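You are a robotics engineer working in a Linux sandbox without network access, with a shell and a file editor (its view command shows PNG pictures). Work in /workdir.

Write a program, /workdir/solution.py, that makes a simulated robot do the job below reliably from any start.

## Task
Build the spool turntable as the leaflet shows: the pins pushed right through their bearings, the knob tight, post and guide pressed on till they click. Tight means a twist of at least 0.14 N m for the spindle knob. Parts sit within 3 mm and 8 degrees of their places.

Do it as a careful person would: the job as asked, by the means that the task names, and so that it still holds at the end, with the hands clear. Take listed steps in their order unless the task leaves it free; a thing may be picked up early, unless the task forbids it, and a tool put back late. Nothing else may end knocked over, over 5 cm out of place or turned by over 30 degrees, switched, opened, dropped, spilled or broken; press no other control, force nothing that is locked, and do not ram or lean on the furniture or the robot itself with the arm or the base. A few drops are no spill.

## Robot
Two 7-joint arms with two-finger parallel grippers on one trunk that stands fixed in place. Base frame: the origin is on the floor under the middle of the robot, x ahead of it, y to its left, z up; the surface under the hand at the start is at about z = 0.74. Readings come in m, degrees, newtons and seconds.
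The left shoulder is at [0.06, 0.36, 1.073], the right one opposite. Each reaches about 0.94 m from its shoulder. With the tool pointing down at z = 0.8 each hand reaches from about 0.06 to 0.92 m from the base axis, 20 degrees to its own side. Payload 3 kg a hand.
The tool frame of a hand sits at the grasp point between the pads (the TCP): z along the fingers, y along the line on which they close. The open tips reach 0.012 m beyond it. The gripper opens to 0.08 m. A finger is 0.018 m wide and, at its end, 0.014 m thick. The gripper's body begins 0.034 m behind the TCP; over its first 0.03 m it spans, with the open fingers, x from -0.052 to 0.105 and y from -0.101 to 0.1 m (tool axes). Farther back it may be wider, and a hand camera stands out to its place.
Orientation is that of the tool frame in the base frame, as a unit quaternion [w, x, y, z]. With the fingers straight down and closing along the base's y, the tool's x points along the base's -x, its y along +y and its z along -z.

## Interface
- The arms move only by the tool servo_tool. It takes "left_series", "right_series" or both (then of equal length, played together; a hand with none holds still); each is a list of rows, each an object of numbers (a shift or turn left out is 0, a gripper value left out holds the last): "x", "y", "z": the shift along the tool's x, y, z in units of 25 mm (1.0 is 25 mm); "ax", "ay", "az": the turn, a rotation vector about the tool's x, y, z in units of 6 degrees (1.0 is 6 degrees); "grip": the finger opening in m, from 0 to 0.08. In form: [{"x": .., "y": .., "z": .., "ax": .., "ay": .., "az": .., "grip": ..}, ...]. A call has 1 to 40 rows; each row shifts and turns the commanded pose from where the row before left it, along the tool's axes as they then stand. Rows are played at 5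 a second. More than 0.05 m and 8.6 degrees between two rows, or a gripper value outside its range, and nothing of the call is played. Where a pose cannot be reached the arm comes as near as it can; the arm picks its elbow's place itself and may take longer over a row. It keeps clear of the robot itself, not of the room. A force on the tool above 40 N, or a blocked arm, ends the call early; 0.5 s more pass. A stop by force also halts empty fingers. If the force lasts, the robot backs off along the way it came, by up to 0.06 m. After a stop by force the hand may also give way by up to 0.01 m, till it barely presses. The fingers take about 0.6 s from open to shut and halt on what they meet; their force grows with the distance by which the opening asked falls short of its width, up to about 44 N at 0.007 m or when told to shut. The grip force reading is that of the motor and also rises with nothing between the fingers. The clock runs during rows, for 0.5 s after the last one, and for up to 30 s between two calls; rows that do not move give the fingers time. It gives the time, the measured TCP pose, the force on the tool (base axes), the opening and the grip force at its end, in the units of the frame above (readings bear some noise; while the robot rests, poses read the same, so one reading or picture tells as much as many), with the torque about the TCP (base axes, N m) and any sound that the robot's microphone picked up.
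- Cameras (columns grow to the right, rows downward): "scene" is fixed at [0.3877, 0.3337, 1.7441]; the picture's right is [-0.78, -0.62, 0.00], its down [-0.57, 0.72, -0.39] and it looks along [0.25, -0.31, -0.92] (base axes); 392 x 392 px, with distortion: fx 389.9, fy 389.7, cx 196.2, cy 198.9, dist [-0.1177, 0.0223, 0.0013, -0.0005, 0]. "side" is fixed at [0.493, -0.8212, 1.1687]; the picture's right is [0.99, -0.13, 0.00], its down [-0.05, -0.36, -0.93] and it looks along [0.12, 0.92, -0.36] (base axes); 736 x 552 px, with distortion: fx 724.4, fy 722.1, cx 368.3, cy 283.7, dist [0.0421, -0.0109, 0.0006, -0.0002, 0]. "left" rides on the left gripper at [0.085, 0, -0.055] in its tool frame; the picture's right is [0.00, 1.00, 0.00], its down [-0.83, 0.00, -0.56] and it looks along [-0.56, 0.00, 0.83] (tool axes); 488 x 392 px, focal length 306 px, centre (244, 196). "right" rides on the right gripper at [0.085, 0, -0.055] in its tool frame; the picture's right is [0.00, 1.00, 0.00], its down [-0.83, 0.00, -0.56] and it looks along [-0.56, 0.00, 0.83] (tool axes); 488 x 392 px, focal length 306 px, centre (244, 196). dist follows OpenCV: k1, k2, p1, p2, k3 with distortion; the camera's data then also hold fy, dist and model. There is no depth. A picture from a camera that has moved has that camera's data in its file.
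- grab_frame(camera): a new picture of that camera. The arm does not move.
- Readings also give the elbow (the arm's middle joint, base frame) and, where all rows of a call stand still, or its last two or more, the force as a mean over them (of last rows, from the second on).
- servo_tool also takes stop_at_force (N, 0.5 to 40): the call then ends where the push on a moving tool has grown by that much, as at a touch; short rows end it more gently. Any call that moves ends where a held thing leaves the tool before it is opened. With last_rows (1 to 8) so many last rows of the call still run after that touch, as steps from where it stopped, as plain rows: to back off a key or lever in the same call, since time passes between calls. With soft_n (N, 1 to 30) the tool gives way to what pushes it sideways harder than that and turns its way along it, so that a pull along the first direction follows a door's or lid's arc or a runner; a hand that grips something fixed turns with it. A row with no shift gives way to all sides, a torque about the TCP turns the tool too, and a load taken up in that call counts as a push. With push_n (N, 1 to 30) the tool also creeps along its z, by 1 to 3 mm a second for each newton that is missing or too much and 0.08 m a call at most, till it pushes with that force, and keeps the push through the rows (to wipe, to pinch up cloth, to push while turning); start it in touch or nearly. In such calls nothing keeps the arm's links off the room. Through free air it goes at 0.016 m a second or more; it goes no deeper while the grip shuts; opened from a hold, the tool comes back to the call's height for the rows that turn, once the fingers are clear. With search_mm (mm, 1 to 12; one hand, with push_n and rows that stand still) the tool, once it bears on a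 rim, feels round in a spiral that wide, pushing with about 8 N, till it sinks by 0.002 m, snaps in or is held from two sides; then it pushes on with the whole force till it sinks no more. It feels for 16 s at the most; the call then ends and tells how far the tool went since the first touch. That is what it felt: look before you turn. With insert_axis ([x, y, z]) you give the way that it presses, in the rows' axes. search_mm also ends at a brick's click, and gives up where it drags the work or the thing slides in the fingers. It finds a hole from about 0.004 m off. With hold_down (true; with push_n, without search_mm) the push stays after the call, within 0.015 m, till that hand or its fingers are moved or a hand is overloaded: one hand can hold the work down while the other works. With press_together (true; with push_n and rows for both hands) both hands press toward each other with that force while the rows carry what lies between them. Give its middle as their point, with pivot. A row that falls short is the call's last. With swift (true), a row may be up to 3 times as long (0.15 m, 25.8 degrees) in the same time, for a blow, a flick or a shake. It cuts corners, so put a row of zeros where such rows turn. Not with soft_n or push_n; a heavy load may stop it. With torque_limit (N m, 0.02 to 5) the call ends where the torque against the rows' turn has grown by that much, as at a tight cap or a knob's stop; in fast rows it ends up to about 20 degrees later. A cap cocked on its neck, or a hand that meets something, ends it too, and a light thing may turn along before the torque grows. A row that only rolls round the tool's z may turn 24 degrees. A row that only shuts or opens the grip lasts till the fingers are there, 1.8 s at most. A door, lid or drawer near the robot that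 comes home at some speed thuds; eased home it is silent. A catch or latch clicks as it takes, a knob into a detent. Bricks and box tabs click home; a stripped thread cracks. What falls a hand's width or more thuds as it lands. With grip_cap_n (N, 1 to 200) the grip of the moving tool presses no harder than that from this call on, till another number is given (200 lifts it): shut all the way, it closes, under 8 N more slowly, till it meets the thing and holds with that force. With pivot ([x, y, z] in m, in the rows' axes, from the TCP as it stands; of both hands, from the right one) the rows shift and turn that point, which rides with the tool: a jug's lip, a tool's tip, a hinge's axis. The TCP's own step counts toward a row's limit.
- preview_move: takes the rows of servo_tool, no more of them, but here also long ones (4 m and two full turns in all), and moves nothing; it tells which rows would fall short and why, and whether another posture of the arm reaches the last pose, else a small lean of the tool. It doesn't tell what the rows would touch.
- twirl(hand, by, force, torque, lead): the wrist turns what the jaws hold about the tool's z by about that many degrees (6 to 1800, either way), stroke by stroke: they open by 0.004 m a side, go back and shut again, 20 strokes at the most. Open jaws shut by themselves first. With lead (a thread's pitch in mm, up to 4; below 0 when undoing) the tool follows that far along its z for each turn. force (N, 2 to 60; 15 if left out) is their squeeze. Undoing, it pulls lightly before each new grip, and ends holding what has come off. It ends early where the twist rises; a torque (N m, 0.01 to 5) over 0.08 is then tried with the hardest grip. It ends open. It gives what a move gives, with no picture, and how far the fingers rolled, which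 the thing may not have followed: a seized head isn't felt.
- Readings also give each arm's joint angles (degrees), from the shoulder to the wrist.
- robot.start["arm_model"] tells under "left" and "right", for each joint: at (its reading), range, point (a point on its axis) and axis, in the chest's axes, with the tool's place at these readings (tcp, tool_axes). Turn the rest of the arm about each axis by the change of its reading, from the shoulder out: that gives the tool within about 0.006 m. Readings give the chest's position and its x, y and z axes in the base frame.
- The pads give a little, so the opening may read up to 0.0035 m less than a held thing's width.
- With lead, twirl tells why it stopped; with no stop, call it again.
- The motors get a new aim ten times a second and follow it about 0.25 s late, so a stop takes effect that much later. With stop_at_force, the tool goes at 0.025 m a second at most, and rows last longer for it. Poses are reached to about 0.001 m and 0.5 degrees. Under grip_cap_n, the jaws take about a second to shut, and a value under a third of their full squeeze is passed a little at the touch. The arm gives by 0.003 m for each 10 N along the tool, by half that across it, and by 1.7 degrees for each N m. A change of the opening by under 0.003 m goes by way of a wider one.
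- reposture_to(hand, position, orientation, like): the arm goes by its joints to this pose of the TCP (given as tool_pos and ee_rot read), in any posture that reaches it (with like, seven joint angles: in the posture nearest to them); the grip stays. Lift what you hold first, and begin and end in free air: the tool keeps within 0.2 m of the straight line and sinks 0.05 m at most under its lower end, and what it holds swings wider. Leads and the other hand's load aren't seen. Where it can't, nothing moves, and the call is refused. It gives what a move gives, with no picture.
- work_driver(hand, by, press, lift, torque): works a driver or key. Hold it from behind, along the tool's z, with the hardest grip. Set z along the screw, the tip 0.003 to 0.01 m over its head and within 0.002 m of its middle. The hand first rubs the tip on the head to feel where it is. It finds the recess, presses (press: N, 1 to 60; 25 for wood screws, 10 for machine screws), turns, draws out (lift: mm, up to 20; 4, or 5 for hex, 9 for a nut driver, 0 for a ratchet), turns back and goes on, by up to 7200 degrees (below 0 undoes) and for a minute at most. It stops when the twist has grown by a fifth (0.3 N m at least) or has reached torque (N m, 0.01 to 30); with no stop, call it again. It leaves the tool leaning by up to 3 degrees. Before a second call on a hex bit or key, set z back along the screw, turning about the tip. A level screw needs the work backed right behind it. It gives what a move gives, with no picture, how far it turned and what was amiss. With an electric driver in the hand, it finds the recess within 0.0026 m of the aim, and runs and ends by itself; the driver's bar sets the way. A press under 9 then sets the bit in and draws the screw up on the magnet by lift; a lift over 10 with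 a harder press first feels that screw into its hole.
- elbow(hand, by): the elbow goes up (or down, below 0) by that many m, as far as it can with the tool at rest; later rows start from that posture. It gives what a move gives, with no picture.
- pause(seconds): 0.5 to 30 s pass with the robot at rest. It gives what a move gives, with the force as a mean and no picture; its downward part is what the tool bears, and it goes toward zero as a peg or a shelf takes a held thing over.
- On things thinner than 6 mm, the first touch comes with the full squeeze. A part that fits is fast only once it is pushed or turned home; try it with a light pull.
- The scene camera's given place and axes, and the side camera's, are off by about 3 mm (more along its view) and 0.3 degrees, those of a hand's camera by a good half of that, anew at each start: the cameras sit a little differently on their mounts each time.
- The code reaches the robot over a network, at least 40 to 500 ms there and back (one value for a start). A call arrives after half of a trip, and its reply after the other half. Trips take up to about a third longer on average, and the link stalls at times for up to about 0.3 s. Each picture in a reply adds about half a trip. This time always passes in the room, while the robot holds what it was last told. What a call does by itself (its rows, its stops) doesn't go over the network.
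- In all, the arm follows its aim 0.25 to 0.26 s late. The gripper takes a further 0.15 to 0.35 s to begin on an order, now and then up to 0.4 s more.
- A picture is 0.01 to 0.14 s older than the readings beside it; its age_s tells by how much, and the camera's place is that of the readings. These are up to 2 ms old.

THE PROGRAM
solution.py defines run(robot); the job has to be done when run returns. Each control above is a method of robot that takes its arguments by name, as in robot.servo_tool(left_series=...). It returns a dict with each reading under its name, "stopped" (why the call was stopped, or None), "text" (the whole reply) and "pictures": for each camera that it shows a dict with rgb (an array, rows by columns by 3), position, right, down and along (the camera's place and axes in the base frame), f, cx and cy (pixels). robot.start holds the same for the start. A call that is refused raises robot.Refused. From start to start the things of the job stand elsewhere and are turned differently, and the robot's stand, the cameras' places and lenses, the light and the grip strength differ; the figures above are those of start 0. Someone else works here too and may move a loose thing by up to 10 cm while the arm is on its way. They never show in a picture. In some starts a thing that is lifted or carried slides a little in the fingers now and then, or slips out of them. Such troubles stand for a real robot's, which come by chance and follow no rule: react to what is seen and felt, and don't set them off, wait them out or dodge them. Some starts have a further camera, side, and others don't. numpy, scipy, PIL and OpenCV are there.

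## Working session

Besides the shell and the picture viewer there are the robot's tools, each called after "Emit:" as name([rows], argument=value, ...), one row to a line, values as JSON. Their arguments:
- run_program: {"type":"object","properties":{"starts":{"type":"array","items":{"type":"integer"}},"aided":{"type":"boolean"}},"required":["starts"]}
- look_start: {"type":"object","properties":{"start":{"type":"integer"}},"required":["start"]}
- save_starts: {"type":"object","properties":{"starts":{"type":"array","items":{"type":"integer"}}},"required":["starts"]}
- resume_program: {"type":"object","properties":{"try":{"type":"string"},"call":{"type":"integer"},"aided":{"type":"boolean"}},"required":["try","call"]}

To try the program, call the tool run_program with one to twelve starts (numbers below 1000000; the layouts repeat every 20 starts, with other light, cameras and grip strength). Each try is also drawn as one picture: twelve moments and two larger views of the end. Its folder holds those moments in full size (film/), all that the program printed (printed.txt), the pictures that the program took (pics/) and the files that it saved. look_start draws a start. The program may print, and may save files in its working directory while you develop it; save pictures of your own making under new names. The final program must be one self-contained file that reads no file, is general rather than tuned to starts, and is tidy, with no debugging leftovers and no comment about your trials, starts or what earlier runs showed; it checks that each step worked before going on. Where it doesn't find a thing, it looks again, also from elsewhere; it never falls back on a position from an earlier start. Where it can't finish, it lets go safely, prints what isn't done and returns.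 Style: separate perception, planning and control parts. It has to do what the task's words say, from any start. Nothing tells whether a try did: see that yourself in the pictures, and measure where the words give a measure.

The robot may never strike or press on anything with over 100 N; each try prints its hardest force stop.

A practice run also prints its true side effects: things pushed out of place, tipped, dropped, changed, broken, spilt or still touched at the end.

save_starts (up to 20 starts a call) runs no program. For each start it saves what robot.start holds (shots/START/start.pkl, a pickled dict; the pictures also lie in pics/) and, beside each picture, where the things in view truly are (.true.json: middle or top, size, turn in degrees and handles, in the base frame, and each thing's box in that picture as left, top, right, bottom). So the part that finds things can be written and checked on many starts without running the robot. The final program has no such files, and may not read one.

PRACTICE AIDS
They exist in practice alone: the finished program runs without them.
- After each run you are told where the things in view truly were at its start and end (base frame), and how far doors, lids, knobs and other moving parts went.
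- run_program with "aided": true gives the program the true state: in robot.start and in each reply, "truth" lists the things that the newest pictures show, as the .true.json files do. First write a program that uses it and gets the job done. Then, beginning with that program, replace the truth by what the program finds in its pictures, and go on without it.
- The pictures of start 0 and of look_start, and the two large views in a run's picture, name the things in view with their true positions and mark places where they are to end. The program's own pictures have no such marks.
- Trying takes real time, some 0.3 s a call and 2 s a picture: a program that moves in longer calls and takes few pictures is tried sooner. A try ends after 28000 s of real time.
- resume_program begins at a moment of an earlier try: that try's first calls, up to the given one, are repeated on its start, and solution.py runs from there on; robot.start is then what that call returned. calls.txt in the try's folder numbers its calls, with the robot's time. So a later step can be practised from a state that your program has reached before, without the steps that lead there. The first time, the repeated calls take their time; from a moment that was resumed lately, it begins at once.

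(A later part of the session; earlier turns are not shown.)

```bash
cd /workdir; cat dev/src/e_plan.py dev/src/f_hand.py
```

```text
# ======================================================================================
# Planning
# ======================================================================================

TABLE = 0.74
TALLEST = 92 * MM
KNOB_TORQUE = 0.26
HAND_BODY = Shape([Box((-24, 24), (-104, 104), (-33.5, -100)),
                   Box((0, 110), (-20, 20), (-46, -100))])
HAND_POINTS = np.vstack([HAND_BODY.points, finger_shape(0.06).points])


@dataclass(frozen=True)
class Step:
    """One part's place in the turntable."""
    name: str
    part: Part
    seat: Pose          # where the part ends up, in the base's frame
    lead: tuple         # the way from there to where it is just clear, in its own frame (mm)
    ledge: float = 0.0  # the height at which the fingertips land on the work (mm)


STEPS = ([Step(f"bearing {n + 1} in its fork", ROLLER, at(yaw=angle) @ at(FORK_RADIUS, 0, 10.5, 90),
               (0, 0, 27), 29.4) for n, angle in enumerate(FORK_ANGLES)]
         + [Step(f"pin {n + 1} through its bearing", PIN, at(yaw=angle) @ at(69.6, 0, 15, 180),
                 (-28, 0, 0)) for n, angle in enumerate(FORK_ANGLES)]
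         + [Step("platter on the spindle", PLATTER, at(z=32.3), (0, 0, 36)),
            Step("bearing in the hub", BEARING, at(z=46.2), (0, 0, 23), 52.3),
            Step("collar over the hub", COLLAR, at(z=37.2), (0, 0, 19)),
            Step("knob tight on the spindle", KNOB, at(z=53.7), (0, 0, 15)),
            Step("post clicked into its socket", POST, at(SOCKET_RADIUS, 0, 7.8), (0, 0, 17)),
            Step("guide clicked onto the post", GUIDE, at(SOCKET_RADIUS, 0, 58.3), (0, 0, 17))])


def pointing_down(point, yaw=0.0, lean=0.0):
    """A tool pose with the fingers down; with a lean, the camera looks down more steeply."""
    return Pose(point, turn(Z, yaw) @ turn(Y, 180 + lean))


def viewpoint(target, distance, yaw=0.0, lean=0.0):
    """The tool pose at which its camera looks at a point from that distance."""
    tool = pointing_down(target, yaw, lean)
    return tool.shifted(-tool.R @ NOMINAL_MOUNT(distance * Z))


def survey_poses(side, round_number):
    """Viewpoints that cover one half of the table; each round looks from other places."""
    xs, ys = (((0.46, 0.68), (0.14, 0.41)), ((0.36, 0.55, 0.74), (0.05, 0.29, 0.52)))[
        round_number % 2]
    return [viewpoint((x, side * y, TABLE), 0.28, -side * 12 * (round_number % 4), 20)
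            for n, y in enumerate(ys) for x in (xs if n % 2 == 0 else xs[::-1])]


class Arm:
    """What one arm can do with its tool pointing down."""

    NEAREST, FARTHEST, TWIST = 0.28, 0.77, 135

    def __init__(self, start, name):
        model = start["arm_model"][name]
        self.shoulder = np.add(start["chest position"], model["point"][0])
        self.side = int(np.sign(self.shoulder[1]))
        self.middle = np.mean(model["range"][-1]) * np.sign(model["axis"][-1][2])
        self.rest = pointing_down(self.shoulder + (0.3, 0.17 * self.side, -0.03))

    def outreach(self, tool):
        """The level way from the shoulder to the wrist."""
        return (tool((0, 0, -0.21)) - self.shoulder) * (1, 1, 0)

    def overreach(self, tool):
        """How far the wrist is beyond its easy range; below 0 if it is too close."""
        reach = np.linalg.norm(self.outreach(tool))
        return reach - np.clip(reach, self.NEAREST, self.FARTHEST)

    def twist(self, tool):
        """How far the last joint is from the middle of its range, anticlockwise."""
        return wrap(tool.yaw - heading(self.outreach(tool)) - self.middle)

    def sweep(self, start, goal):
        """Poses along a straight move that turns the way the last joint can."""
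        spin = (self.twist(goal) - self.twist(start)
                + heading(self.outreach(goal)) - heading(self.outreach(start)))
        unspun = Pose(goal.p, turn(Z, -spin) @ goal.R)
        distance, lean = start.gap(unspun)
        count = int(max(distance / 0.04, np.hypot(spin, lean) / 8)) + 1
        return [start.toward(unspun, share).nudged(np.r_[0, 0, 0, np.radians(share * spin) * Z])
                for share in np.arange(1, count + 1) / count]


class Planner:
    """Chooses tool poses and routes that are in easy reach and clear of the leaflet."""

    def __init__(self):
        self.leaflet = None

    def clearance(self, tool):
        return self.leaflet.clearances(tool(HAND_POINTS)).min() if self.leaflet else 1.0

    def cramp(self, arm, tool):
        """0 for a pose with room to spare, about 1 where it gets tight and more beyond."""
        return ((arm.overreach(tool) / 0.015) ** 2
                + (max(abs(arm.twist(tool)) - arm.TWIST, 0) / 10) ** 2
                + (max(0.025 - self.clearance(tool), 0) / 0.012) ** 2)

    def cost(self, arm, tool):
        return self.cramp(arm, tool) + 0.2 * (tool.yaw / 180) ** 2 + 0.1 * (
            arm.twist(tool) / 180) ** 2

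    def eased(self, arm, tool):
        """A pose like this one that is in easy reach and clear of the leaflet."""
        tool = tool.shifted(-arm.overreach(tool) * unit(arm.outreach(tool)))
        while self.clearance(tool) < 0.025:
            tool = tool.shifted(5 * MM * self.leaflet.normal)
        return tool

    def route(self, arm, start, goal, height):
        """Up to that height, across and down to the goal."""
        up, over = (pose.shifted(max(height - pose.p[2], 0) * Z) for pose in (start, goal))
        return [up, *(self.eased(arm, pose) for pose in arm.sweep(up, over)), over, goal]

    def best_seat(self, arm, step, base, grip):
        """Of the like ways to seat a part held so, the easiest and its cost."""
        def cost(seat):
            tool = base @ seat @ at(*step.lead) @ grip.inv()
            if step.part is KNOB:
                return self.cramp(arm, tool) + abs(arm.twist(tool) - arm.TWIST) / 180
            return self.cost(arm, tool)
        seat = min((step.seat @ at(yaw=yaw) for yaw in range(0, 360, step.part.period or 15)),
                   key=cost)
        return seat, cost(seat)

    def best_grasp(self, arm, part, pose, obstacles, litter, later_cost):
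        """The tool pose at which to take a part.

        The hand's body stays above the obstacle points, if need be with a slight tilt or a higher
        grip, and the fingers stay beside the litter points. later_cost(grip) tells how hard it
        will be to use the part when it is held so.
        """
        options = []
        for yaw in np.arange(part.grip_phase, 360, part.grip_step):
            upright = pose @ pointing_down(np.array(part.grip_point) * MM, yaw)
            near = np.abs(upright.inv()(litter)) / MM
            trodden = (near[:, 0] < 13) & (np.abs(near[:, 1] - part.width / 2 - 12) < 12)
            cost = (self.cost(arm, upright) + later_cost(upright.inv() @ pose)
                    + 0.03 * trodden.sum())
            for rise, tilt in itertools.product(range(6), (0, -6, 6)):
                tool = upright.raised(rise) @ Pose(R=turn(X, tilt))
                fouls = HAND_BODY.hides(tool.inv()(obstacles), 10 * Z, 0).any()
                options.append((cost + 0.4 * rise + 0.15 * abs(tilt) + 20 * fouls, tool))
        return min(options, key=lambda option: option[0])[1]

    def base_shift(self, base, work, litter):
        """The least slide of the base over free table that gives the arms room for the work.

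        work lists (arm, step) for what is still to be done.
        """
        def cost(shift):
            moved = base.shifted(shift)
            worst = max(min(self.cramp(arm, moved @ step.seat @ at(*step.lead) @ pointing_down(
                np.array(step.part.grip_point) * MM, step.part.grip_phase + yaw))
                for yaw in (0, 180)) for arm, step in work)
            swept = np.count_nonzero(footprint(moved, litter) & ~footprint(base, litter))
            return worst + np.linalg.norm(shift) / 0.03 + 0.5 * shift.any() + 0.03 * swept
        return min([np.zeros(3)] + [length * turn(Z, way) @ X for way in range(0, 360, 20)
                                    for length in np.arange(0.015, 0.14, 0.015)], key=cost)


def footprint(base, points):
    """Which of the points lie under the base or just beside it."""
    x, y, _ = base.inv()(points).T / MM
    return (np.hypot(x, y) < 88) | ((x > 0) & (x < 148) & (np.abs(y) < 26))


# ======================================================================================
# Control
# ======================================================================================

WIDE_OPEN = 0.08
TIP = 12 * MM
GIVE = 0.3 * MM


class Setback(Exception):
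    """Something went wrong that another attempt may mend."""


class Impasse(Exception):
    """The job cannot go on."""


@dataclass
class Load:
    part: Part
    grip: Pose      # the part's pose in the tool frame
    origin: Pose    # where it was taken from
    failures: int = 0


def rows_along(start, poses, stride):
    """Servo rows of at most that stride which lead from start through the poses."""
    rows = []
    for goal in poses:
        distance, angle = start.gap(goal)
        count = int(max(distance / stride, angle / 8.5)) + 1
        stops = [start.toward(goal, n / count) for n in range(count + 1)]
        for before, after in zip(stops, stops[1:]):
            change = before.inv() @ after
            values = np.r_[change.p / 0.025, np.degrees(rotvec(change.R)) / 6]
            rows.append(dict(zip(("x", "y", "z", "ax", "ay", "az"), values.tolist())))
        start = goal
    return rows


class Hand:
    """One arm with its gripper and camera."""

    def __init__(self, robot, name):
        self.robot, self.name, self.reply = robot, name, robot.start
        self.arm = Arm(robot.start, name)
        self.mount, self.cast, self.bias = NOMINAL_MOUNT, 1.0, np.zeros(3)
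        self.aim = self.pose
        self.load, self.clicked = None, False

    def reading(self, what):
        return self.reply[f"{self.name}_{what}"]

    @property
    def pose(self):
        orientation = Rotation.from_quat(np.roll(self.reading("ee_rot"), -1))
        return Pose(self.reading("tool_pos") + self.bias, orientation.as_matrix())

    @property
    def width(self):
        return self.reading("width")

    @property
    def has_lost_load(self):
        return bool(self.load) and self.width < 0.5 * self.load.part.width * MM

    @property
    def travel_height(self):
        """The height at which the fingers and their load pass over everything on the table."""
        hang = self.load.grip(self.load.part.shape.points)[:, 2].max() if self.load else 0
        return TABLE + TALLEST + max(hang, TIP)

    def look(self):
        """A new picture. Its camera data place the tool better than the readings do."""
        picture = self.robot.grab_frame(camera=self.name)["pictures"][self.name]
        view = View(picture, self.width, self.mount, self.cast)
        change = view.tool.p - self.pose.p
        self.bias, self.aim = self.bias + change, self.aim.shifted(change)
        return view

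    def play(self, rows, **options):
        """Play servo rows. Tells whether they were stopped early."""
        for first in range(0, len(rows), 40):
            try:
                self.reply = self.robot.servo_tool(
                    **{f"{self.name}_series": rows[first:first + 40]}, **options)
            except self.robot.Refused as refusal:
                self.aim = self.pose
                raise Setback(f"a move was refused ({refusal})") from refusal
            self.clicked |= any(sound in str(self.reply.get("heard"))
                                for sound in ("snap", "click"))
            if self.reply["stopped"]:
                return True
        return False

    def move(self, *poses, stride=0.045, opening=None):
        """Go through the poses in free air."""
        rows = rows_along(self.aim, poses, stride)
        if opening is not None:
            rows[0]["grip"] = opening
        trust = min(0.3 + self.aim.gap(poses[-1])[0] / 0.15, 1)
        if self.play(rows):
            self.aim = self.pose
            raise Setback(self.reply["stopped"])
        miss, askew = poses[-1].gap(self.pose)
        self.aim = Pose(poses[-1].toward(self.pose, trust if miss < 2.5 * MM else 1).p,
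                        poses[-1].toward(self.pose, 0.3 if askew < 1.5 else 1).R)

    def settle(self, goal):
        """Go to a pose close by, and correct what the arm misses it by."""
        for _ in range(3):
            self.move(goal, stride=0.01)
            if self.pose.gap(goal)[0] < 0.8 * MM:
                return
        if self.pose.gap(goal)[0] > 4 * MM:
            raise Setback("the hand does not get to where it is sent")

    def probe(self, goal, force=3.0, stride=1.2 * MM):
        """Go slowly toward a pose. Tells whether a touch, felt twice at one place, ended it."""
        touch = None
        for _ in range(5):
            start = self.aim
            if not self.play(rows_along(start, [goal], stride), stop_at_force=force):
                self.aim = goal
                return False
            if "as much as was asked" not in self.reply["stopped"]:
                self.aim = self.pose
                raise Setback(self.reply["stopped"])
            way = goal.p - start.p
            self.aim = start.toward(goal, np.clip((self.pose.p - start.p) @ way / (way @ way + 1e-9),
                                                  0, 1))
            if touch and touch.gap(self.pose)[0] < 1 * MM:
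                break
            touch = self.pose
        return True

    def bear_down(self, force, rows, **options):
        """Play rows while pushing along the fingers, then ease off. Tells what stopped them."""
        self.play(rows, push_n=force, **options)
        stopped, pushing = self.reply["stopped"] or "", self.reading("wrist_force")[2]
        self.aim = self.pose
        if pushing > 1.5:
            self.play([{"z": -pushing * GIVE / 0.025}])
        return stopped

    def roll(self, degrees):
        """Turn the tool clockwise about its fingers, in free air."""
        count = int(abs(degrees) / 23) + 1
        self.play([{"az": degrees / count / 6}] * count)
        self.aim = self.pose

    def set_opening(self, opening):
        self.play([{"grip": float(np.clip(opening, 0, WIDE_OPEN))}])

    def grasp(self):
        """Shut the jaws gently, then squeeze. Gives their opening in mm."""
        self.play([{"grip": 4 * MM}], grip_cap_n=7)
        self.play([{"grip": 0}, {}], grip_cap_n=200)
        return self.width / MM

    def release(self):
        self.set_opening(self.width + 9 * MM)
        self.load = None
```

```bash
cd /workdir; cat dev/src/g_job.py
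```

```text
# ======================================================================================
# The job
# ======================================================================================

class Bench:
    """Takes the hands and their cameras round the table and keeps track of what is on it."""

    def __init__(self, robot):
        self.hands = [Hand(robot, name) for name in ("right", "left")]
        self.planner = Planner()
        self.leads, self.rounds = {}, 0
        self.table_heights, self.snags = [], []
        self.work, self.base, self.done = BASE, None, []

    def travel(self, hand, goal, opening=None):
        """Take a hand to a pose over the top of everything, with the other one out of the way."""
        for other in self.hands:
            if other is not hand:
                self.park(other)
        hand.move(*self.planner.route(hand.arm, hand.aim, goal, hand.travel_height),
                  opening=opening)

    def park(self, hand):
        if hand.pose.gap(hand.arm.rest)[0] > 0.02:
            hand.move(*self.planner.route(hand.arm, hand.aim, hand.arm.rest, hand.travel_height))

    def rise(self, hand):
        if hand.aim.p[2] < hand.travel_height - 5 * MM:
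            hand.move(Pose((*hand.aim.p[:2], hand.travel_height), hand.aim.R), stride=0.012)

    def look_from(self, hand, pose):
        self.rise(hand)
        pose = pose.shifted(max(hand.travel_height - pose.p[2], 0) * Z)
        self.travel(hand, self.planner.eased(hand.arm, pose), None if hand.load else WIDE_OPEN)
        return hand.look()

    def nearer_hand(self, *points):
        return min(self.hands, key=lambda hand: sum(
            np.linalg.norm((point - hand.arm.shoulder)[:2]) ** 6 for point in points))

    def get_bearings(self):
        """Find the leaflet, the true places of the cameras and the base."""
        hand = self.hands[0]
        self.planner.leaflet = find_leaflet(
            [self.look_from(hand, pointing_down((0.44, y, TABLE + 0.29), lean=-10))
             for y in (-0.08, 0.04, 0.16)], TABLE)
        pictures = self.look_round()
        for hand, views in pictures.items():
            hand.mount, _ = find_mount(views)
            hand.cast = np.median([colour_cast(view) for view in views], axis=0)
            for view in views:
                view.recalibrate(hand.mount, hand.cast)
        self.take_stock(pictures)
        self.locate_base()

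    def look_round(self):
        self.rounds += 1
        return {hand: [self.look_from(hand, pose)
                       for pose in survey_poses(hand.arm.side, self.rounds - 1)]
                for hand in self.hands if not hand.load}

    def take_stock(self, pictures):
        """List for the base and each kind of part still needed where it may be."""
        kinds = {self.work} | {FAR_ROLLER if step.part is ROLLER else step.part
                               for step in STEPS[len(self.done):]}
        found = {part: distinct([sighting for views in pictures.values() for view in views
                                 for sighting in self.spot(view, part)]) for part in kinds}
        sure = [(part.shape, found[part][0].pose) for part in kinds
                if part.colour != GREY and found[part] and found[part][0].score > 0.45]
        self.leads = {part.name: [sighting.pose for sighting in found[part] if part.colour != GREY
                                  or not any(lies_on(sighting.pose.p, *body) for body in sure)][:6]
                      for part in kinds}

    def spot(self, view, part):
        """What looks like a loose part of this kind in a picture, best first."""
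        seats = [(self.base @ step.seat).p for step in self.done if step.part.name == part.name]
        leaflet = self.planner.leaflet

        def wanted(point):
            return (min(np.linalg.norm((point - hand.arm.shoulder)[:2]) for hand in self.hands) < 0.9
                    and not (leaflet and leaflet.hides(point, view.camera.p))
                    and all(np.linalg.norm((point - seat)[:2]) > 20 * MM for seat in seats))
        return [found for found in detect(view, part, TABLE + 3 * MM, wanted) if found.score > 0.25]

    def search(self, part):
        """Places where the part may be, likeliest first, with a new look round as they run out."""
        for again in range(5):
            if again:
                self.take_stock(self.look_round())
            while self.leads[part.name]:
                yield self.leads[part.name].pop(0)

    def locate_base(self):
        for lead in itertools.chain([self.base] if self.base else [], self.search(self.work)):
            free = [hand for hand in self.hands if not hand.load or hand.load.part is not PLATTER]
            hand = max(free, key=lambda hand: hand.pose.gap(hand.arm.rest)[0])
            view = self.look_from(hand, viewpoint(lead.p, 0.33, lean=15))
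            found = self.spot(view, self.work)
            if found and found[0].score > 0.35:
                self.base = found[0].pose
                return
        raise Impasse("the base is nowhere to be seen")

    def track_base(self, views):
        """Refit the base to new pictures. Tells whether it is still about where it was."""
        table = np.median(self.table_heights or self.base.p[2])
        found = follow(self.work.shape, Pose((*self.base.p[:2], table), self.base.R), views)
        moved, turned = found.pose.gap(self.base)
        if found.score < (0.35 if moved < 2 * MM and turned < 1.5 else 0.5):
            return False
        self.base = found.pose
        free, _ = fit_pose(self.work.shape, self.base, views, leeway(3, 3, 3, 0, 0, 2), (2, 1.5, 1.5))
        self.table_heights.append(free.p[2])
        return True

    def note(self, part, poses):
        """Put places where a part was just seen at the head of its list."""
        self.leads[part.name] = poses + [lead for lead in self.leads[part.name]
                                         if all(lead.gap(pose)[0] > 20 * MM for pose in poses)]

    def obstacles(self, part):
        """Points on the tall things that the hand's body has to stay above."""
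        points = [self.base(self.work.shape.points)]
        if part is not POST and not any(step.part is POST for step in self.done):
            points += [Pose((*lead.p[:2], TABLE + 7.5 * MM))(POST.shape.points)
                       for lead in self.leads[POST.name][:1]]
        return np.vstack(points)

    def add(self, step):
        """Note that a part is in place: it belongs to the base from now on."""
        solids = placed(step.part.outline.solids, step.seat)
        self.work = replace(self.work, shape=Shape(self.work.shape.solids + solids))
        if step.part is PLATTER:
            self.work = replace(self.work, colour=TEAL)
        self.done.append(step)


class Job:
    """Builds the turntable step by step."""

    ATTEMPTS = 10

    def __init__(self, robot):
        self.bench = Bench(robot)
        self.planner = self.bench.planner
        self.fitters = {ROLLER.name: self.lay_on, PIN.name: self.slide_in,
                        PLATTER.name: self.lay_on, BEARING.name: self.press_in,
                        COLLAR.name: self.lay_on, KNOB.name: self.screw_on,
                        POST.name: self.click_on, GUIDE.name: self.click_on}
        self.menders = {PIN.name: self.pinch_home, BEARING.name: self.press_home,
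                        KNOB.name: self.tighten}
        self.mends_left = 0

    def run(self):
        try:
            self.bench.get_bearings()
            for step in STEPS[len(self.bench.done):]:
                self.install(step)
        except (Setback, Impasse) as trouble:
            print(f"Stopped: {trouble}.")
        self.withdraw()
        left = [step.name for step in STEPS[len(self.bench.done):]]
        print(f"Not done: {', '.join(left)}." if left else "The turntable is built.")

    def install(self, step):
        """Fit one part. If it was let go at its seat but is not right, mend that first."""
        bench, name, hand = self.bench, step.part.name, None
        self.mends_left = 0
        for attempt in range(self.ATTEMPTS):
            try:
                if attempt:
                    self.regroup()
                if self.mends_left:
                    self.mends_left -= 1
                    bench.note(step.part, [bench.base @ step.seat])
                    if name in self.menders:
                        self.menders[name](hand, bench.base @ step.seat)
                else:
                    hand = hand if hand and hand.load else self.fetch(step)
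                    self.fitters[name](hand, step, self.bring(hand, step))
                self.confirm(hand, step)
                bench.add(step)
                return
            except Setback as setback:
                print(f"{step.name}: {setback}.")
        raise Impasse(f"{step.name} failed {self.ATTEMPTS} times")

    def regroup(self):
        """Get the hands clear after a setback. A grip that has failed twice is given up."""
        bench = self.bench
        for hand in bench.hands:
            if hand.load:
                hand.play([{}] * 3)
                hand.load.failures += 1
            if hand.has_lost_load:
                bench.note(hand.load.part, [Pose((*hand.pose.p[:2], TABLE))])
                hand.load = None
            bench.rise(hand)
            if hand.load and hand.load.failures >= 2:
                self.put_back(hand)
        bench.locate_base()

    def put_back(self, hand):
        load = hand.load
        self.bench.rise(hand)
        self.check_load(hand, hand.look())
        goal = load.origin @ load.grip.inv()
        self.bench.travel(hand, goal.raised(30))
        if not hand.probe(goal.raised(16), stride=3 * MM):
            hand.settle(goal.raised(16))
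            hand.probe(goal.raised(-3))
        hand.release()
        self.bench.note(load.part, [load.origin])

    def withdraw(self):
        """Put down what is still held and take the hands off the work."""
        for hand in self.bench.hands:
            try:
                if hand.load:
                    self.put_back(hand)
                self.bench.rise(hand)
                self.bench.park(hand)
            except Setback as setback:
                print(f"The {hand.name} hand could not withdraw: {setback}.")

    # Taking a part

    def fetch(self, step):
        """Find the part for a step and take it. Gives the hand that holds it."""
        bench, part = self.bench, step.part
        for lead in bench.search(part):
            hand = bench.nearer_hand(lead.p, bench.base.p)
            self.make_room(hand, step)
            plan = self.size_up(hand, step, lead)
            if plan:
                self.take(hand, part, *plan)
                bench.leads[part.name].append(bench.leads[part.name].pop(0))
                return hand
        raise Impasse(f"no {part.name} is to be seen")

    def size_up(self, hand, step, lead):
        """Look from two sides at what lies at a lead. Gives its pose and a grasp, or None."""
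        bench, part = self.bench, step.part
        distance = 0.15 + 0.7 * np.ptp(part.shape.points, axis=0).max()
        yaw = wrap(lead.yaw, 180) if part is ROLLER else 0

        def look(pose, side):
            return bench.look_from(hand, viewpoint(pose(part.shape.middle), distance, yaw)
                                   @ at(y=80 * side * hand.arm.side))
        first = look(lead, 1)
        found = bench.spot(first, part)
        if not found:
            return None
        pose = max(found, key=lambda sighting: sighting.score - 5 * sighting.pose.gap(lead)[0]).pose
        if pose.gap(lead)[0] > 30 * MM:
            first = look(pose, 1)
        views = [first, look(pose, -1)]
        sighting = refine(part, pose, views)
        if sighting.score < 0.36 or sighting.pose.p[2] < TABLE - 5 * MM:
            return None
        bench.note(part, [other.pose for other in found if other.score > 0.3])
        bench.note(part, [sighting.pose])
        return sighting.pose, self.planner.best_grasp(
            hand.arm, part, sighting.pose, bench.obstacles(part),
            np.vstack(bench.snags + [clutter(view, part, sighting.pose) for view in views]),
            lambda grip: self.planner.best_seat(hand.arm, step, bench.base, grip)[1])

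    def take(self, hand, part, pose, grasp):
        self.bench.travel(hand, grasp.raised(30), (part.width + 12) * MM)
        now, support = fit_pose(part.shape, pose, [hand.look()], leeway(1, 1, 0, 0, 0, 0))
        if support < 0.35:
            raise Setback(f"the {part.name} is no longer where it was seen")
        grasp = grasp.shifted(now.p - pose.p)
        if not self.reach_down(hand, grasp) or abs(hand.grasp() - part.width) > 2:
            self.bench.snags += [grasp(at(x, side * (part.width / 2 + 8)).p)
                                 for x in range(-25, 26) for side in (-1, 1)]
            hand.set_opening((part.width + 12) * MM)
            raise Setback(f"the jaws did not get hold of the {part.name}")
        grip = pointing_down(hand.pose.p, grasp.yaw).inv() @ now
        hand.load = Load(part, Pose(grip.p * (1, 0, 1), grip.R), now)

    @staticmethod
    def reach_down(hand, grasp):
        """Lower the open jaws round a part. Tells whether they got there."""
        if hand.probe(grasp.raised(14), stride=4 * MM):
            return False
        hand.settle(grasp.raised(14))
        if hand.probe(grasp, stride=2 * MM):
            hand.move(hand.aim.raised(1))
        return hand.pose.p[2] < grasp.p[2] + 4 * MM

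    def make_room(self, hand, step):
        """Slide the base by its spindle if a step is awkward to reach where it stands."""
        bench = self.bench
        if not self.planner.base_shift(bench.base, [(hand.arm, step)], np.zeros((0, 3))).any():
            return
        mover = bench.nearer_hand(bench.base.p)
        view = bench.look_from(mover, viewpoint(bench.base.p, 0.36, lean=25))
        if not bench.track_base([view]):
            bench.locate_base()
            raise Setback("the base had been moved")
        work = [(hand.arm, step)] + [(other.arm, later) for other in bench.hands
                                     for later in STEPS if later.part is PLATTER]
        shift = self.planner.base_shift(bench.base, work, clutter(view, bench.work, bench.base))
        grasp = self.planner.best_grasp(mover.arm, BASE, bench.base, np.zeros((0, 3)),
                                        np.zeros((0, 3)), lambda grip: 0)
        bench.travel(mover, grasp.raised(20), 0.045)
        if not bench.track_base([mover.look()]) or mover.probe(grasp, stride=2 * MM):
            raise Setback("the spindle is not where it was seen")
        mover.grasp()
        mover.probe(mover.aim.shifted(shift), force=6, stride=4 * MM)
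        bench.base = bench.base.shifted((mover.pose.p - grasp.p) * (1, 1, 0))
        mover.release()
        bench.locate_base()

    # Putting it in

    def bring(self, hand, step):
        """Carry the load to just short of its seat, by sight. Gives the seat's pose."""
        bench, load = self.bench, hand.load
        bench.rise(hand)
        for _ in range(3):
            seat, _ = self.planner.best_seat(hand.arm, step, bench.base, load.grip)

            def ready():
                return bench.base @ seat @ at(*step.lead) @ load.grip.inv()
            middle = ready().p if step.part in (POST, GUIDE) else bench.base.p
            overview = bench.look_from(hand, Pose(middle, ready().R))
            self.check_load(hand, overview)
            if bench.track_base([overview]):
                bench.travel(hand, ready().raised(12))
                if hand.probe(ready(), stride=3 * MM):
                    raise Setback("the hand met something on the way down")
                near = hand.look()
                self.check_load(hand, near)
                if bench.track_base([overview, near]):
                    hand.settle(ready())
                    return bench.base @ seat
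            bench.locate_base()
        raise Setback("the base does not show where it should")

    def check_load(self, hand, view):
        load = hand.load
        if hand.has_lost_load:
            raise Setback(f"the {load.part.name} is no longer in the hand")
        load.grip = fit_held(view, load.part, load.grip).pose
        view.held = [(load.part.shape, view.tool @ load.grip)]

    def sink(self, hand, step, seat, slack=2.0):
        """Lower the load till it, or the fingertips, rest within slack (mm) of where they should."""
        goal = seat @ hand.load.grip.inv()
        goal = goal.shifted(max(self.bench.base.p[2] + step.ledge * MM + TIP - goal.p[2], 0) * Z)
        if not hand.probe(goal.raised(-3.5)):
            raise Setback("nothing bears the part at its place")
        if hand.pose.p[2] > goal.p[2] + slack * MM:
            hand.bear_down(6, [{}] * 4, search_mm=3)
        if hand.pose.p[2] > goal.p[2] + slack * MM:
            raise Setback("the part does not go down")

    def let_go(self, hand):
        hand.release()
        self.mends_left = 2

    def lay_on(self, hand, step, seat):
        self.sink(hand, step, seat)
        hand.move(hand.aim.raised(0.7))
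        self.let_go(hand)

    def press_in(self, hand, step, seat):
        self.lay_on(hand, step, seat)
        self.press_home(hand, seat)

    def press_home(self, hand, seat):
        """Push the bearing into its pocket with the fingertips."""
        pose = self.hover(hand, seat, (0, 0, 14), range(0, 360, 15), 13)
        hand.probe(pose, force=8)

    def hover(self, hand, frame, point, yaws, opening):
        """Take the empty hand to just over a point (mm), turned the easiest of these ways."""
        pose = min((frame @ pointing_down(np.array(point) * MM, yaw) for yaw in yaws),
                   key=lambda pose: self.planner.cost(hand.arm, pose))
        if self.planner.clearance(pose) < 5 * MM:
            raise Setback("there is no room for the hand")
        self.bench.rise(hand)
        self.bench.travel(hand, pose.raised(22), opening * MM)
        return pose

    def slide_in(self, hand, step, seat):
        """Start the pin in its hole, then push it through while bearing on the light base."""
        bench, goal = self.bench, seat.raised(0.2 + 0.8 * hand.load.failures) @ hand.load.grip.inv()

        def slide(millimetres):
            hand.bear_down(3, [{}] * 2 + rows_along(
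                goal, [goal.shifted(millimetres * MM * seat.x)], 1.5 * MM))
        for short in (25, 22):
            hand.move(goal.shifted(-short * MM * seat.x))
        hand.probe(goal.shifted(-16 * MM * seat.x))
        if hand.probe(hand.aim.raised(-4)):
            slide(16)
            hand.probe(hand.aim.shifted(((goal.p - hand.pose.p) @ seat.x + 2 * MM) * seat.x))
            view = hand.look()
            self.check_load(hand, view)
            seen = bench.track_base([view])
            short = ((bench.base @ step.seat).p - view.tool(hand.load.grip.p)) @ seat.x / MM
            if seen and short < 7:
                self.let_go(hand)
                if short > 1:
                    self.pinch_home(hand, bench.base @ step.seat)
                return
            slide(min(short - 17, -1))
        hand.move(hand.aim.shifted(-10 * MM * seat.x), stride=2 * MM)
        raise Setback("the pin did not go through")

    def pinch_home(self, hand, seat):
        """Squeeze the pin's head and the far side of its fork together."""
        if not self.reach_down(hand, self.hover(hand, seat, (8, 0, 18.5), (90, -90), 52)):
            raise Setback("the jaws do not get round the fork")
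        span = hand.grasp()
        hand.release()
        if span > PIN_LENGTH + 1.2:
            raise Setback("the pin is not right through")

    def click_on(self, hand, step, seat):
        hand.clicked = False
        self.sink(hand, step, seat, slack=7)
        for force in (12, 22):
            hand.probe(hand.aim.raised(-16), force=force, stride=2 * MM)
            if hand.clicked:
                break
        else:
            raise Setback("there was no click")
        self.let_go(hand)

    def screw_on(self, hand, step, seat):
        self.sink(hand, step, seat.raised(8.3), slack=1.5)
        self.wind(hand)
        self.let_go(hand)
        self.tighten(hand, seat)

    @staticmethod
    def wind(hand):
        """Turn the knob as far as the wrist goes. Tells whether it has come to bear."""
        rows = [{"az": 3.75}] * int((hand.arm.twist(hand.pose) + Arm.TWIST + 10) / 22.5)
        return "torque" in hand.bear_down(8, [{}] * 2 + rows + [{}] * 2, torque_limit=0.09)

    def tighten(self, hand, seat):
        """Turn the knob down stroke by stroke, bearing on it so that the base stays put."""
        height, snug = seat(KNOB.grip_point[2] * MM * Z)[2], False
        if hand.pose.p[2] > height + 20 * MM and not self.reach_down(hand, self.hover(
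                hand, seat, KNOB.grip_point, range(0, 360, 15), KNOB.width + 12)):
            raise Setback("the jaws do not get round the knob")
        for _ in range(18):
            axis = hand.pose.p
            hand.roll(-45 * int((Arm.TWIST + 10 - hand.arm.twist(hand.pose)) / 45))
            hand.move(pointing_down((*axis[:2], height), hand.pose.yaw))
            hand.set_opening(0)
            if abs(hand.width / MM - KNOB.width) > 3:
                hand.release()
                raise Setback("the knob is not on the spindle")
            tight = snug and "torque" in hand.bear_down(20, [{}] * 5 + [{"az": 0.25}] * 30,
                                                        torque_limit=KNOB_TORQUE)
            snug = tight or self.wind(hand)
            hand.release()
            if tight:
                self.bench.locate_base()
                return
        raise Setback("the knob does not get tight")

    def confirm(self, hand, step):
        """Look whether the part sits in its place, if need be from several sides."""
        bench, part, yaw = self.bench, step.part, hand.aim.yaw
        for aside in (0, 50, -50):
            seat = bench.base @ step.seat
            view = bench.look_from(hand, pointing_down(
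                seat.p if part in (POST, GUIDE) else bench.base.p, yaw) @ at(y=aside))
            view.held = [(part.shape, seat)]
            if not bench.track_base([view]):
                bench.locate_base()
                continue
            view.held = [(bench.work.shape, bench.base)]
            if shows_at(view, part, bench.base @ step.seat, np.where(step.lead, 3, 0.3)):
                return
        raise Setback("the part does not show in its place")


def run(robot):
    Job(robot).run()
```

```bash
cd /workdir; cat dev/debug.py; cat dev/off.py; cat dev/lg.sh dev/lq.sh; sed -n '/^RESUME/,$p' solution.py
```

```text
# ---- DEV ONLY ----
import pickle,sys,time,traceback
np.set_printoptions(suppress=True,linewidth=200,precision=1)
_S=dict(n=0,calls=0,log=None,truth=None,t=0,job=None)
def log(*a):
    _S['log']=_S['log'] or open('log.txt','w'); print(f"{_S['calls']}",*a,file=_S['log'],flush=True)
def fp(P): return f"{P.p/MM}|{P.yaw:.0f}"
def _caller():
    f=sys._getframe(2); ns=[]
    while f and len(ns)<3:
        if f.f_code.co_name not in('w','<listcomp>','<dictcomp>','<genexpr>','look_from'): ns.append(f.f_code.co_name)
        f=f.f_back
    return ns
def _wrap(owner,name,after=None,before=None):
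    g=globals(); old=getattr(owner,name) if owner else g[name]
    def w(*a,**k):
        c=_caller()
        if before: before(c,*a,**k)
        r=old(*a,**k)
        if after: after(c,r,*a,**k)
        return r
    setattr(owner,name,w) if owner else g.__setitem__(name,w)
class _Robot:
    def __init__(s,r): s.r=r; s.start=r.start; s.Refused=r.Refused
    def __getattr__(s,n):
        def f(**k):
            _S['calls']+=1; r=getattr(s.r,n)(**k)
            if n=='grab_frame': _S['pic']=r['pictures'][k['camera']]; _S['truth']=r.get('truth')
            return r
        return f
def _pr(P): return None if P is None else (P.p,P.R)
def _look(c,v,h):
    _S['n']+=1; b=_S['job'].bench; f=f"{_S['calls']:03d}_{c[0]}"; v.tag=f
    cv2.imwrite(f+'.png',v.rgb[:,:,::-1])
    pickle.dump(dict(pic={k:x for k,x in _S['pic'].items() if k!='rgb'},mount=_pr(h.mount),cast=h.cast,w=h.width,truth=_S['truth'],hand=h.name,base=_pr(b.base),done=len(b.done),load=h.load and (h.load.part.name,_pr(h.load.grip))),open(f+'.pkl','wb'))
_wrap(Hand,'look',_look)
def _play(c,r,h,rows,**k):
    x=[l[:200] for l in h.reply['text'].split('\n') if not l.startswith(('left_','right_','chest','time_s','left joints','right joints','stops so far')) and 'as much as was asked' not in l]
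    log(' ','.' if not(k or x) else '>',h.name[0],'<'.join(c[:2]),len(rows),k or '','STOP' if r else '',fp(h.pose),'F',np.array(h.reading('wrist_force')),'Tz',h.reading('torque')[2],'w',round(h.width/MM,1),round(h.reading('grasp_force')),'t',round(h.reply['time_s']),x or '')
_wrap(Hand,'play',_play)
_wrap(Hand,'settle',lambda c,r,h,g:log('  settle err',(h.pose.p-g.p)/MM))
_wrap(Bench,'spot',lambda c,r,b,v,p,*a:c[0]!='take_stock' and log('  spot',p.name,v.tag,[f'{fp(s.pose)} {s.score:.2f}' for s in r[:5]]))
_wrap(Bench,'take_stock',lambda c,r,b,*a:[log('  leads',k,*[(P.p[:2]/MM).round() for P in v]) for k,v in b.leads.items()])
_wrap(None,'refine',lambda c,r,*a:log('  refine',a[0].name,fp(r.pose),round(r.score,2)))
_wrap(None,'find_mount',lambda c,r,*a:log('  mount',(r[0].p-NOMINAL_MOUNT.p)/MM,round(r[1],2)))
_wrap(None,'find_leaflet',lambda c,r,*a:log('  leaflet',r and (r.origin/MM,r.normal*100,r.ends/MM)))
_wrap(None,'fit_held',lambda c,r,v,p,g:log('  held',p.name,r.pose.p/MM,'d',(r.pose.p-g.p)/MM,np.degrees(rotvec(r.pose.R@g.R.T)),round(r.score,2)))
_wrap(None,'fit_pose',lambda c,r,s,P,*a,**k:c[0] in('take','shows_at') and log('  '+c[0],fp(r[0]),'d',(r[0].p-P.p)/MM,round(wrap(r[0].yaw-P.yaw),1),round(r[1],2)))
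_wrap(None,'follow',lambda c,r,s,P,*a:log('  follow',fp(r.pose),'d',(r.pose.p-P.p)/MM,round(wrap(r.pose.yaw-P.yaw),1),round(r.score,2)))
def _state(c,j,step):
    b=j.bench; log('STEP',step.name); lf=b.planner.leaflet
    pickle.dump(dict(calls=_S['calls'],hands=[(_pr(h.mount),h.cast,h.bias,_pr(h.aim)) for h in b.hands],leaflet=lf and lf.__dict__,base=_pr(b.base),th=b.table_heights,done=len(b.done),leads={k:[_pr(P) for P in v] for k,v in b.leads.items()}),open(f'state{len(b.done)}.pk','wb'))
_wrap(Job,'install',before=_state)
_print=print
def _setback(s,*a): Exception.__init__(s,*a); log('SETBACK',*a); _S['setbacks']=_S.get('setbacks',0)+1; assert _S['setbacks']<=MAX_SETBACKS,'dev: too many setbacks'
Setback.__init__=_setback
def _restore(b):
    s=pickle.load(open(RESUME,'rb')); _S['calls']=s['calls']
    for h,(m,c,bi,a) in zip(b.hands,s['hands']): h.mount,h.cast,h.bias,h.aim=Pose(*m),c,bi,Pose(*a)
    if s['leaflet']: b.planner.leaflet=Leaflet.__new__(Leaflet); b.planner.leaflet.__dict__=s['leaflet']
    b.base=Pose(*s['base']); b.leads={k:[Pose(*P) for P in v] for k,v in s['leads'].items()}; b.rounds=1; b.table_heights=s.get('th',[.74])
    for st in STEPS[:s['done']]: b.add(st)
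def run(robot):
    if RESUME: Bench.get_bearings=_restore
    _S['job']=j=Job(_Robot(robot))
    try: j.run()
    except AssertionError: print('dev stop')
    except Exception: log(traceback.format_exc()); print(traceback.format_exc()[-400:])
    log('END done',len(j.bench.done))
import glob,os,pickle,time,sys
for _f in sorted(glob.glob('/workdir/dev/src/*.py')): exec(compile(open(_f).read(),_f,'exec'))
np.set_printoptions(suppress=True,linewidth=200,precision=2)
def tposes(truth):
    T={}
    for t in truth:
        n=t['name'].split()[-1]
        if 'yaw' not in t: continue
        c=np.array(t['centre']); Rz=turn(Z,t['yaw']); foot=np.r_[c[:2],t['foot_top_z'][0]]
        if n=='base': P=Pose(foot-Rz@[.030,0,0],Rz)
        elif n=='pin': P=Pose(c+Rz@[.0105,0,-.007],Rz@turn(Z,180))
        elif n=='bearing': n='roller' if t['tilt']>45 else 'bearing'; P=Pose(c-[0,0,.011 if n=='roller' else .0035],Rz)
        elif n=='knob': P=Pose(foot,turn(Z,t['yaw']+9))
        else: P=Pose(foot,Rz)
        T.setdefault(n,[]).append(P)
    return T
PARTS=dict(base=BASE,roller=ROLLER,bearing=BEARING,pin=PIN,platter=PLATTER,collar=COLLAR,knob=KNOB,post=POST,guide=GUIDE)
def views016(d):
    fs=sorted(glob.glob(d+'/*.pkl')); out={}; T={}
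    for i,f in enumerate(fs):
        p,mp,mR,w,tr=pickle.load(open(f,'rb')); n=f.split('/')[-1][4:-4]
        if n in('sl0','sr0'):
            cast=colour_cast(View(p,w)); _,mp,mR,_,_=pickle.load(open(fs[i+2],'rb'))
        for t in tr: T[(t['name'],tuple(t['centre']))]=t
        out[n]=View(p,w,Pose(mp,mR),cast)
    return out,tposes(T.values())
def crop(v,shape,P,others=(),half=None,size=200,text=''):
    _,px,n=v.visible_edges(shape,P,others); c=v.project(P(shape.points)); mid=(c.min(0)+c.max(0))/2; half=half or max(np.ptp(c,axis=0).max()*0.75,20)
    k=size/2/half; M=np.array([[k,0,size/2-k*mid[0]],[0,k,size/2-k*mid[1]]]); im=cv2.warpAffine(v.rgb[:,:,::-1].copy(),M,(size,size),flags=cv2.INTER_CUBIC)
    if len(px):
        g,s=v.nearest_edges(px,n,1.5)
        for p,ok in zip(px,(abs(g)<0.8)&(s>4)): cv2.circle(im,tuple(np.round((p-mid)*k+size/2).astype(int).tolist()),1 if size>250 else 0,(0,255,0) if ok else (255,0,255),-1)
    cv2.putText(im,text,(2,12),0,0.4,(0,255,255),1); return im
def sheet(ims,cols,out='v/a.png'):
    while len(ims)%cols: ims.append(np.zeros_like(ims[0]))
    cv2.imwrite('/workdir/'+out,np.vstack([np.hstack(ims[i:i+cols]) for i in range(0,len(ims),cols)]))
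def lv(f):
    f=glob.glob('/workdir/runs/'+f+'*.pkl')[0] if not f.endswith('.pkl') else f
    d=pickle.load(open(f,'rb')); p=dict(d['pic'],rgb=cv2.imread(f[:-3]+'png')[:,:,::-1].copy())
    v=View(p,d['w'],Pose(*d['mount']),d['cast']); v.d=d; v.tag=f.split('/')[-2][4:].replace('start','')+'/'+f.split('/')[-1][:-4]; v.T=tposes(d['truth'] or []); v.base=d['base'] and Pose(*d['base']); return v
BYNAME={p.name:p for p in PARTS.values()}; KEY={p.name:k for k,p in PARTS.items()}
class _B(Bench):
    def __init__(s): s.work,s.done=BASE,[]
WORK=[]; _b=_B()
for _st in STEPS: WORK.append(_b.work); _b.add(_st)
#!/bin/bash
# lg.sh RUN [from to] : compact log between call numbers
awk -v a=${2:-0} -v b=${3:-99999} '($1+0>=a && $1+0<=b) || $1+0==0' runs/$1/log.txt | sed -E 's/  +/ /g; s/\[ /[/g; s/ \]/]/g; s/ Tz [-0-9.]+//; s/\{.stop_at_force.: ([0-9.]+)\}/f\1/; s/ t [0-9]+//' | cut -c1-${W:-210}
#!/bin/bash
dev/lg.sh "$@" | grep -v "move<travel\|move<park\|move<rise\|move<settle\| spot " | cut -c1-${W:-150}
RESUME=None
def run(robot):
    _S['job']=j=Job(_Robot(robot)); b=j.bench; R,L=b.hands; rng=np.random.default_rng(int(abs(robot.start['left_tool_pos'][0])*1e4))
    j.make_room=lambda *a:None
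    try:
        b.get_bearings()
        if abs(b.base.p[0]-.602)<.006 and abs(b.base.p[1]+.04)<.006:
          for lean in (20,27,-45,-55,-62,-70):
            T=pointing_down((.33,-.45,.74),-90,lean)
            b.travel(R,T.raised(100),0.02); R.probe(T,stride=3*MM)
            print(lean,'tcp h',round(R.pose.p[2]/MM-740,1),'tilt',round(angle_between(R.pose.z,-Z),1)); b.rise(R)
        out=[]
        for k,step in enumerate(STEPS):
          for rep in range(2 if k>=9 and k!=10 or k==6 else 1):
            try:
                b.search=lambda part:(b.leads[part.name].pop(0) for _ in range(min(3,len(b.leads[part.name]))))
                h=j.fetch(step)
            except (Setback,Impasse): continue
            rows=rows_along(h.aim,[h.aim.raised(100)],0.012); rows[rng.integers(4,8)]['grip']=h.width+5*MM
            h.play(rows); h.aim=h.pose; h.load=None; p=np.r_[h.pose.p[:2],TABLE]; b.note(step.part,[Pose(p)]) if k>5 else 0
            def drop(side): return b.look_from(h,viewpoint(p,.17+.1*(k==6))@at(y=80*side*h.arm.side))
            drop(1); drop(-1)
            ts=[t for t in _S['truth'] if t['name'].split()[-1]==step.part.name.split()[-1]]
            if ts:
                t=min(ts,key=lambda t:np.linalg.norm(np.array(t['centre'])-p))
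                log('DROP',step.part.name,'dist',round(np.linalg.norm((np.array(t['centre'])-p)[:2])/MM),'z',round(t['centre'][2]/MM-740),'tilt',t.get('tilt'))
            else: log('DROP',step.part.name,'unseen')
    except Exception: print(traceback.format_exc()[-300:])
```

```bash
cd /workdir; for d in runs/022_start4 runs/022_start15 runs/022_start31; do echo $d; grep -A3 "grip_cap_n': 7" $d/log.txt | sed -E 's/  +/ /g' | awk '{s=$0; sub(/\[.*\]\|/,"",s); sub(/F .*Tz [-0-9.]+/,"",s); print substr(s,1,120)}' | head -34; done
```

```text
runs/022_start4
46 > l grasp<take 1 {'grip_cap_n': 7} -0  w 7.2 9 t 105 
47 > l grasp<take 1 {'grip_cap_n': 200} -0  w 7.2 9 t 106 
48 . l move<rise 8 -0  w 7.2 9 t 108 
49 . l move<travel 13 -34  w 7.2 9 t 111 
--
75 > l grasp<take 1 {'grip_cap_n': 7} 0  w 6.9 14 t 145 
76 > l grasp<take 1 {'grip_cap_n': 200} 0  w 6.9 14 t 146 
77 . l move<rise 8 0  w 6.8 14 t 148 
78 . l move<travel 15 -94  w 6.8 14 t 152 
--
105 > l grasp<take 1 {'grip_cap_n': 7} -1  w 6.9 12 t 195 
106 > l grasp<take 1 {'grip_cap_n': 200} -1  w 7.0 12 t 196 
107 . l move<rise 8 -1  w 6.9 12 t 198 
108 . l move<travel 12 26  w 6.9 12 t 201 
--
132 > l grasp<take 1 {'grip_cap_n': 7} 0  w 13.9 9 t 235 
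133 > l grasp<take 1 {'grip_cap_n': 200} 0  w 13.4 31 t 237 
134 . l move<rise 8 0  w 13.4 30 t 239 
135 . l move<travel 19 -124  w 13.4 30 t 243 
--
166 > l grasp<take 1 {'grip_cap_n': 7} 0  w 13.7 8 t 286 
167 > l grasp<take 1 {'grip_cap_n': 200} 0  w 13.4 31 t 287 
168 . l move<rise 8 0  w 13.4 31 t 290 
169 . l move<travel 11 -4  w 13.4 30 t 292 
--
202 > l grasp<take 1 {'grip_cap_n': 7} -180  w 13.7 9 t 340 
203 > l grasp<take 1 {'grip_cap_n': 200} -180  w 13.5 30 t 341 
204 . l move<rise 8 -180  w 13.5 30 t 343 
205 . l move<travel 18 -64  w 13.5 30 t 347 
--
237 > l grasp<take 1 {'grip_cap_n': 7} 33  w 35.6 8 t 389 
238 > l grasp<take 1 {'grip_cap_n': 200} 33  w 35.5 30 t 390 
239 . l move<rise 8 33  w 35.5 30 t 393 
240 . l move<travel 12 -34  w 35.5 30 t 396 
runs/022_start15
37 > l grasp<take 1 {'grip_cap_n': 7} -6  w 7.2 22 t 90 
38 > l grasp<take 1 {'grip_cap_n': 200} -6  w 7.2 22 t 90 
39 > l move<rise 7 STOP -5  w 0.0 19 t 92 ['stopped in row 7 (left hand): the held thing left the tool; the commanded po
39 SETBACK stopped in row 7 (left hand): the held thing left the tool; the commanded pose is now the measured one
--
59 > l grasp<take 1 {'grip_cap_n': 7} -6  w 7.1 13 t 127 
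60 > l grasp<take 1 {'grip_cap_n': 200} -6  w 7.1 13 t 128 
61 . l move<rise 8 -6  w 7.1 14 t 130 
62 . l move<travel 11 55  w 7.1 12 t 133 
--
94 > l grasp<take 1 {'grip_cap_n': 7} -6  w 6.9 8 t 180 
95 > l grasp<take 1 {'grip_cap_n': 200} -6  w 6.9 8 t 180 
96 . l move<rise 8 -6  w 6.9 9 t 182 
97 . l move<travel 12 -4  w 6.9 8 t 186 
runs/022_start31
36 > l grasp<take 1 {'grip_cap_n': 7} -1  w 7.0 32 t 101 
37 > l grasp<take 1 {'grip_cap_n': 200} -1  w 7.0 31 t 102 
38 . l move<rise 8 -1  w 7.0 32 t 104 
39 . l move<travel 12 11  w 7.0 32 t 107 
--
72 > l grasp<take 1 {'grip_cap_n': 7} 0  w 6.8 20 t 166 
73 > l grasp<take 1 {'grip_cap_n': 200} 0  w 6.8 20 t 167 
74 . l move<rise 8 0  w 6.8 20 t 170 
75 . l move<travel 10 -49  w 6.8 20 t 172 
--
106 > l grasp<take 1 {'grip_cap_n': 7} -2  w 7.2 6 t 229 
107 > l grasp<take 1 {'grip_cap_n': 200} -2  w 7.2 6 t 230 
108 . l move<rise 8 -2  w 7.2 7 t 233 
109 . l move<travel 17 -109  w 7.2 6 t 237 
--
131 > l grasp<take 1 {'grip_cap_n': 7} -180  w 13.8 8 t 283 
132 > l grasp<take 1 {'grip_cap_n': 200} -180  w 12.8 39 t 285 
133 . l move<rise 8 -180  w 12.8 39 t 287 
134 . l move<travel 16 -79  w 12.8 39 t 291 
--
164 > l grasp<take 1 {'grip_cap_n': 7} 0  w 13.5 8 t 342 
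165 > l grasp<take 1 {'grip_cap_n': 200} 0  w 13.0 39 t 344 
166 . l move<rise 8 0  w 13.0 39 t 346 
167 . l move<travel 21 -139  w 13.0 39 t 351 
--
220 > l grasp<take 1 {'grip_cap_n': 7} 1  w 13.7 7 t 458 
221 > l grasp<take 1 {'grip_cap_n': 200} 1  w 13.1 38 t 460 
222 . l move<rise 8 1  w 13.1 37 t 462 
223 . l move<travel 13 -18  w 13.1 38 t 466 
--
253 > l grasp<take 1 {'grip_cap_n': 7} -119  w 35.8 8 t 518 
254 > l grasp<take 1 {'grip_cap_n': 200} -119  w 35.5 38 t 520 
255 . l move<rise 8 -119  w 35.5 38 t 522 
256 . l move<travel 12 -49  w 35.5 37 t 526 
```

```bash
cd /workdir; cat > solution.py <<'E'
def run(robot):
    def p(tag,rows,**k):
        r=robot.servo_tool(left_series=rows,**k); return f"{tag}:{r['left_width']*1000:.1f}/{r['left_grasp_force']:.0f}/F{max(abs(x) for x in r['left_wrist_force']):.0f}"
    for i in range(3):
        print(p('a',[{'grip':0}],grip_cap_n=200),p('w',[{},{}])); p('o',[{'grip':.019}])
        print(p('b',[{'grip':0}],grip_cap_n=7),p('w',[{'grip':0},{}],grip_cap_n=200),p('w',[{},{}])); p('o',[{'grip':.019}])
        print(p('c',[{'grip':0.004}],grip_cap_n=7),p('w',[{'grip':0.009}],grip_cap_n=200),p('w',[{'grip':0}])); p('o',[{'grip':.019}])
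        print(p('d',[{'grip':0.009}],grip_cap_n=200),p('w',[{'grip':0}])); p('o',[{'grip':.019}])
        print(p('e',[{'grip':0.006}],grip_cap_n=200),p('w',[{'grip':0}])); p('o',[{'grip':.019}])
        print(p('f',[{'grip':0.006}],grip_cap_n=7),p('w',[{'grip':0}],grip_cap_n=200)); p('o',[{'grip':.019}])
E
sed -n 40,48p runs/022_start4/calls.txt | cut -c1-150
```

```text
40 97.9 s grab_frame
41 99.3 s servo_tool
42 100.1 s servo_tool
43 100.8 s servo_tool
44 101.6 s servo_tool
45 103.5 s servo_tool
46 105.1 s servo_tool
47 105.9 s servo_tool
48 108.0 s servo_tool
```

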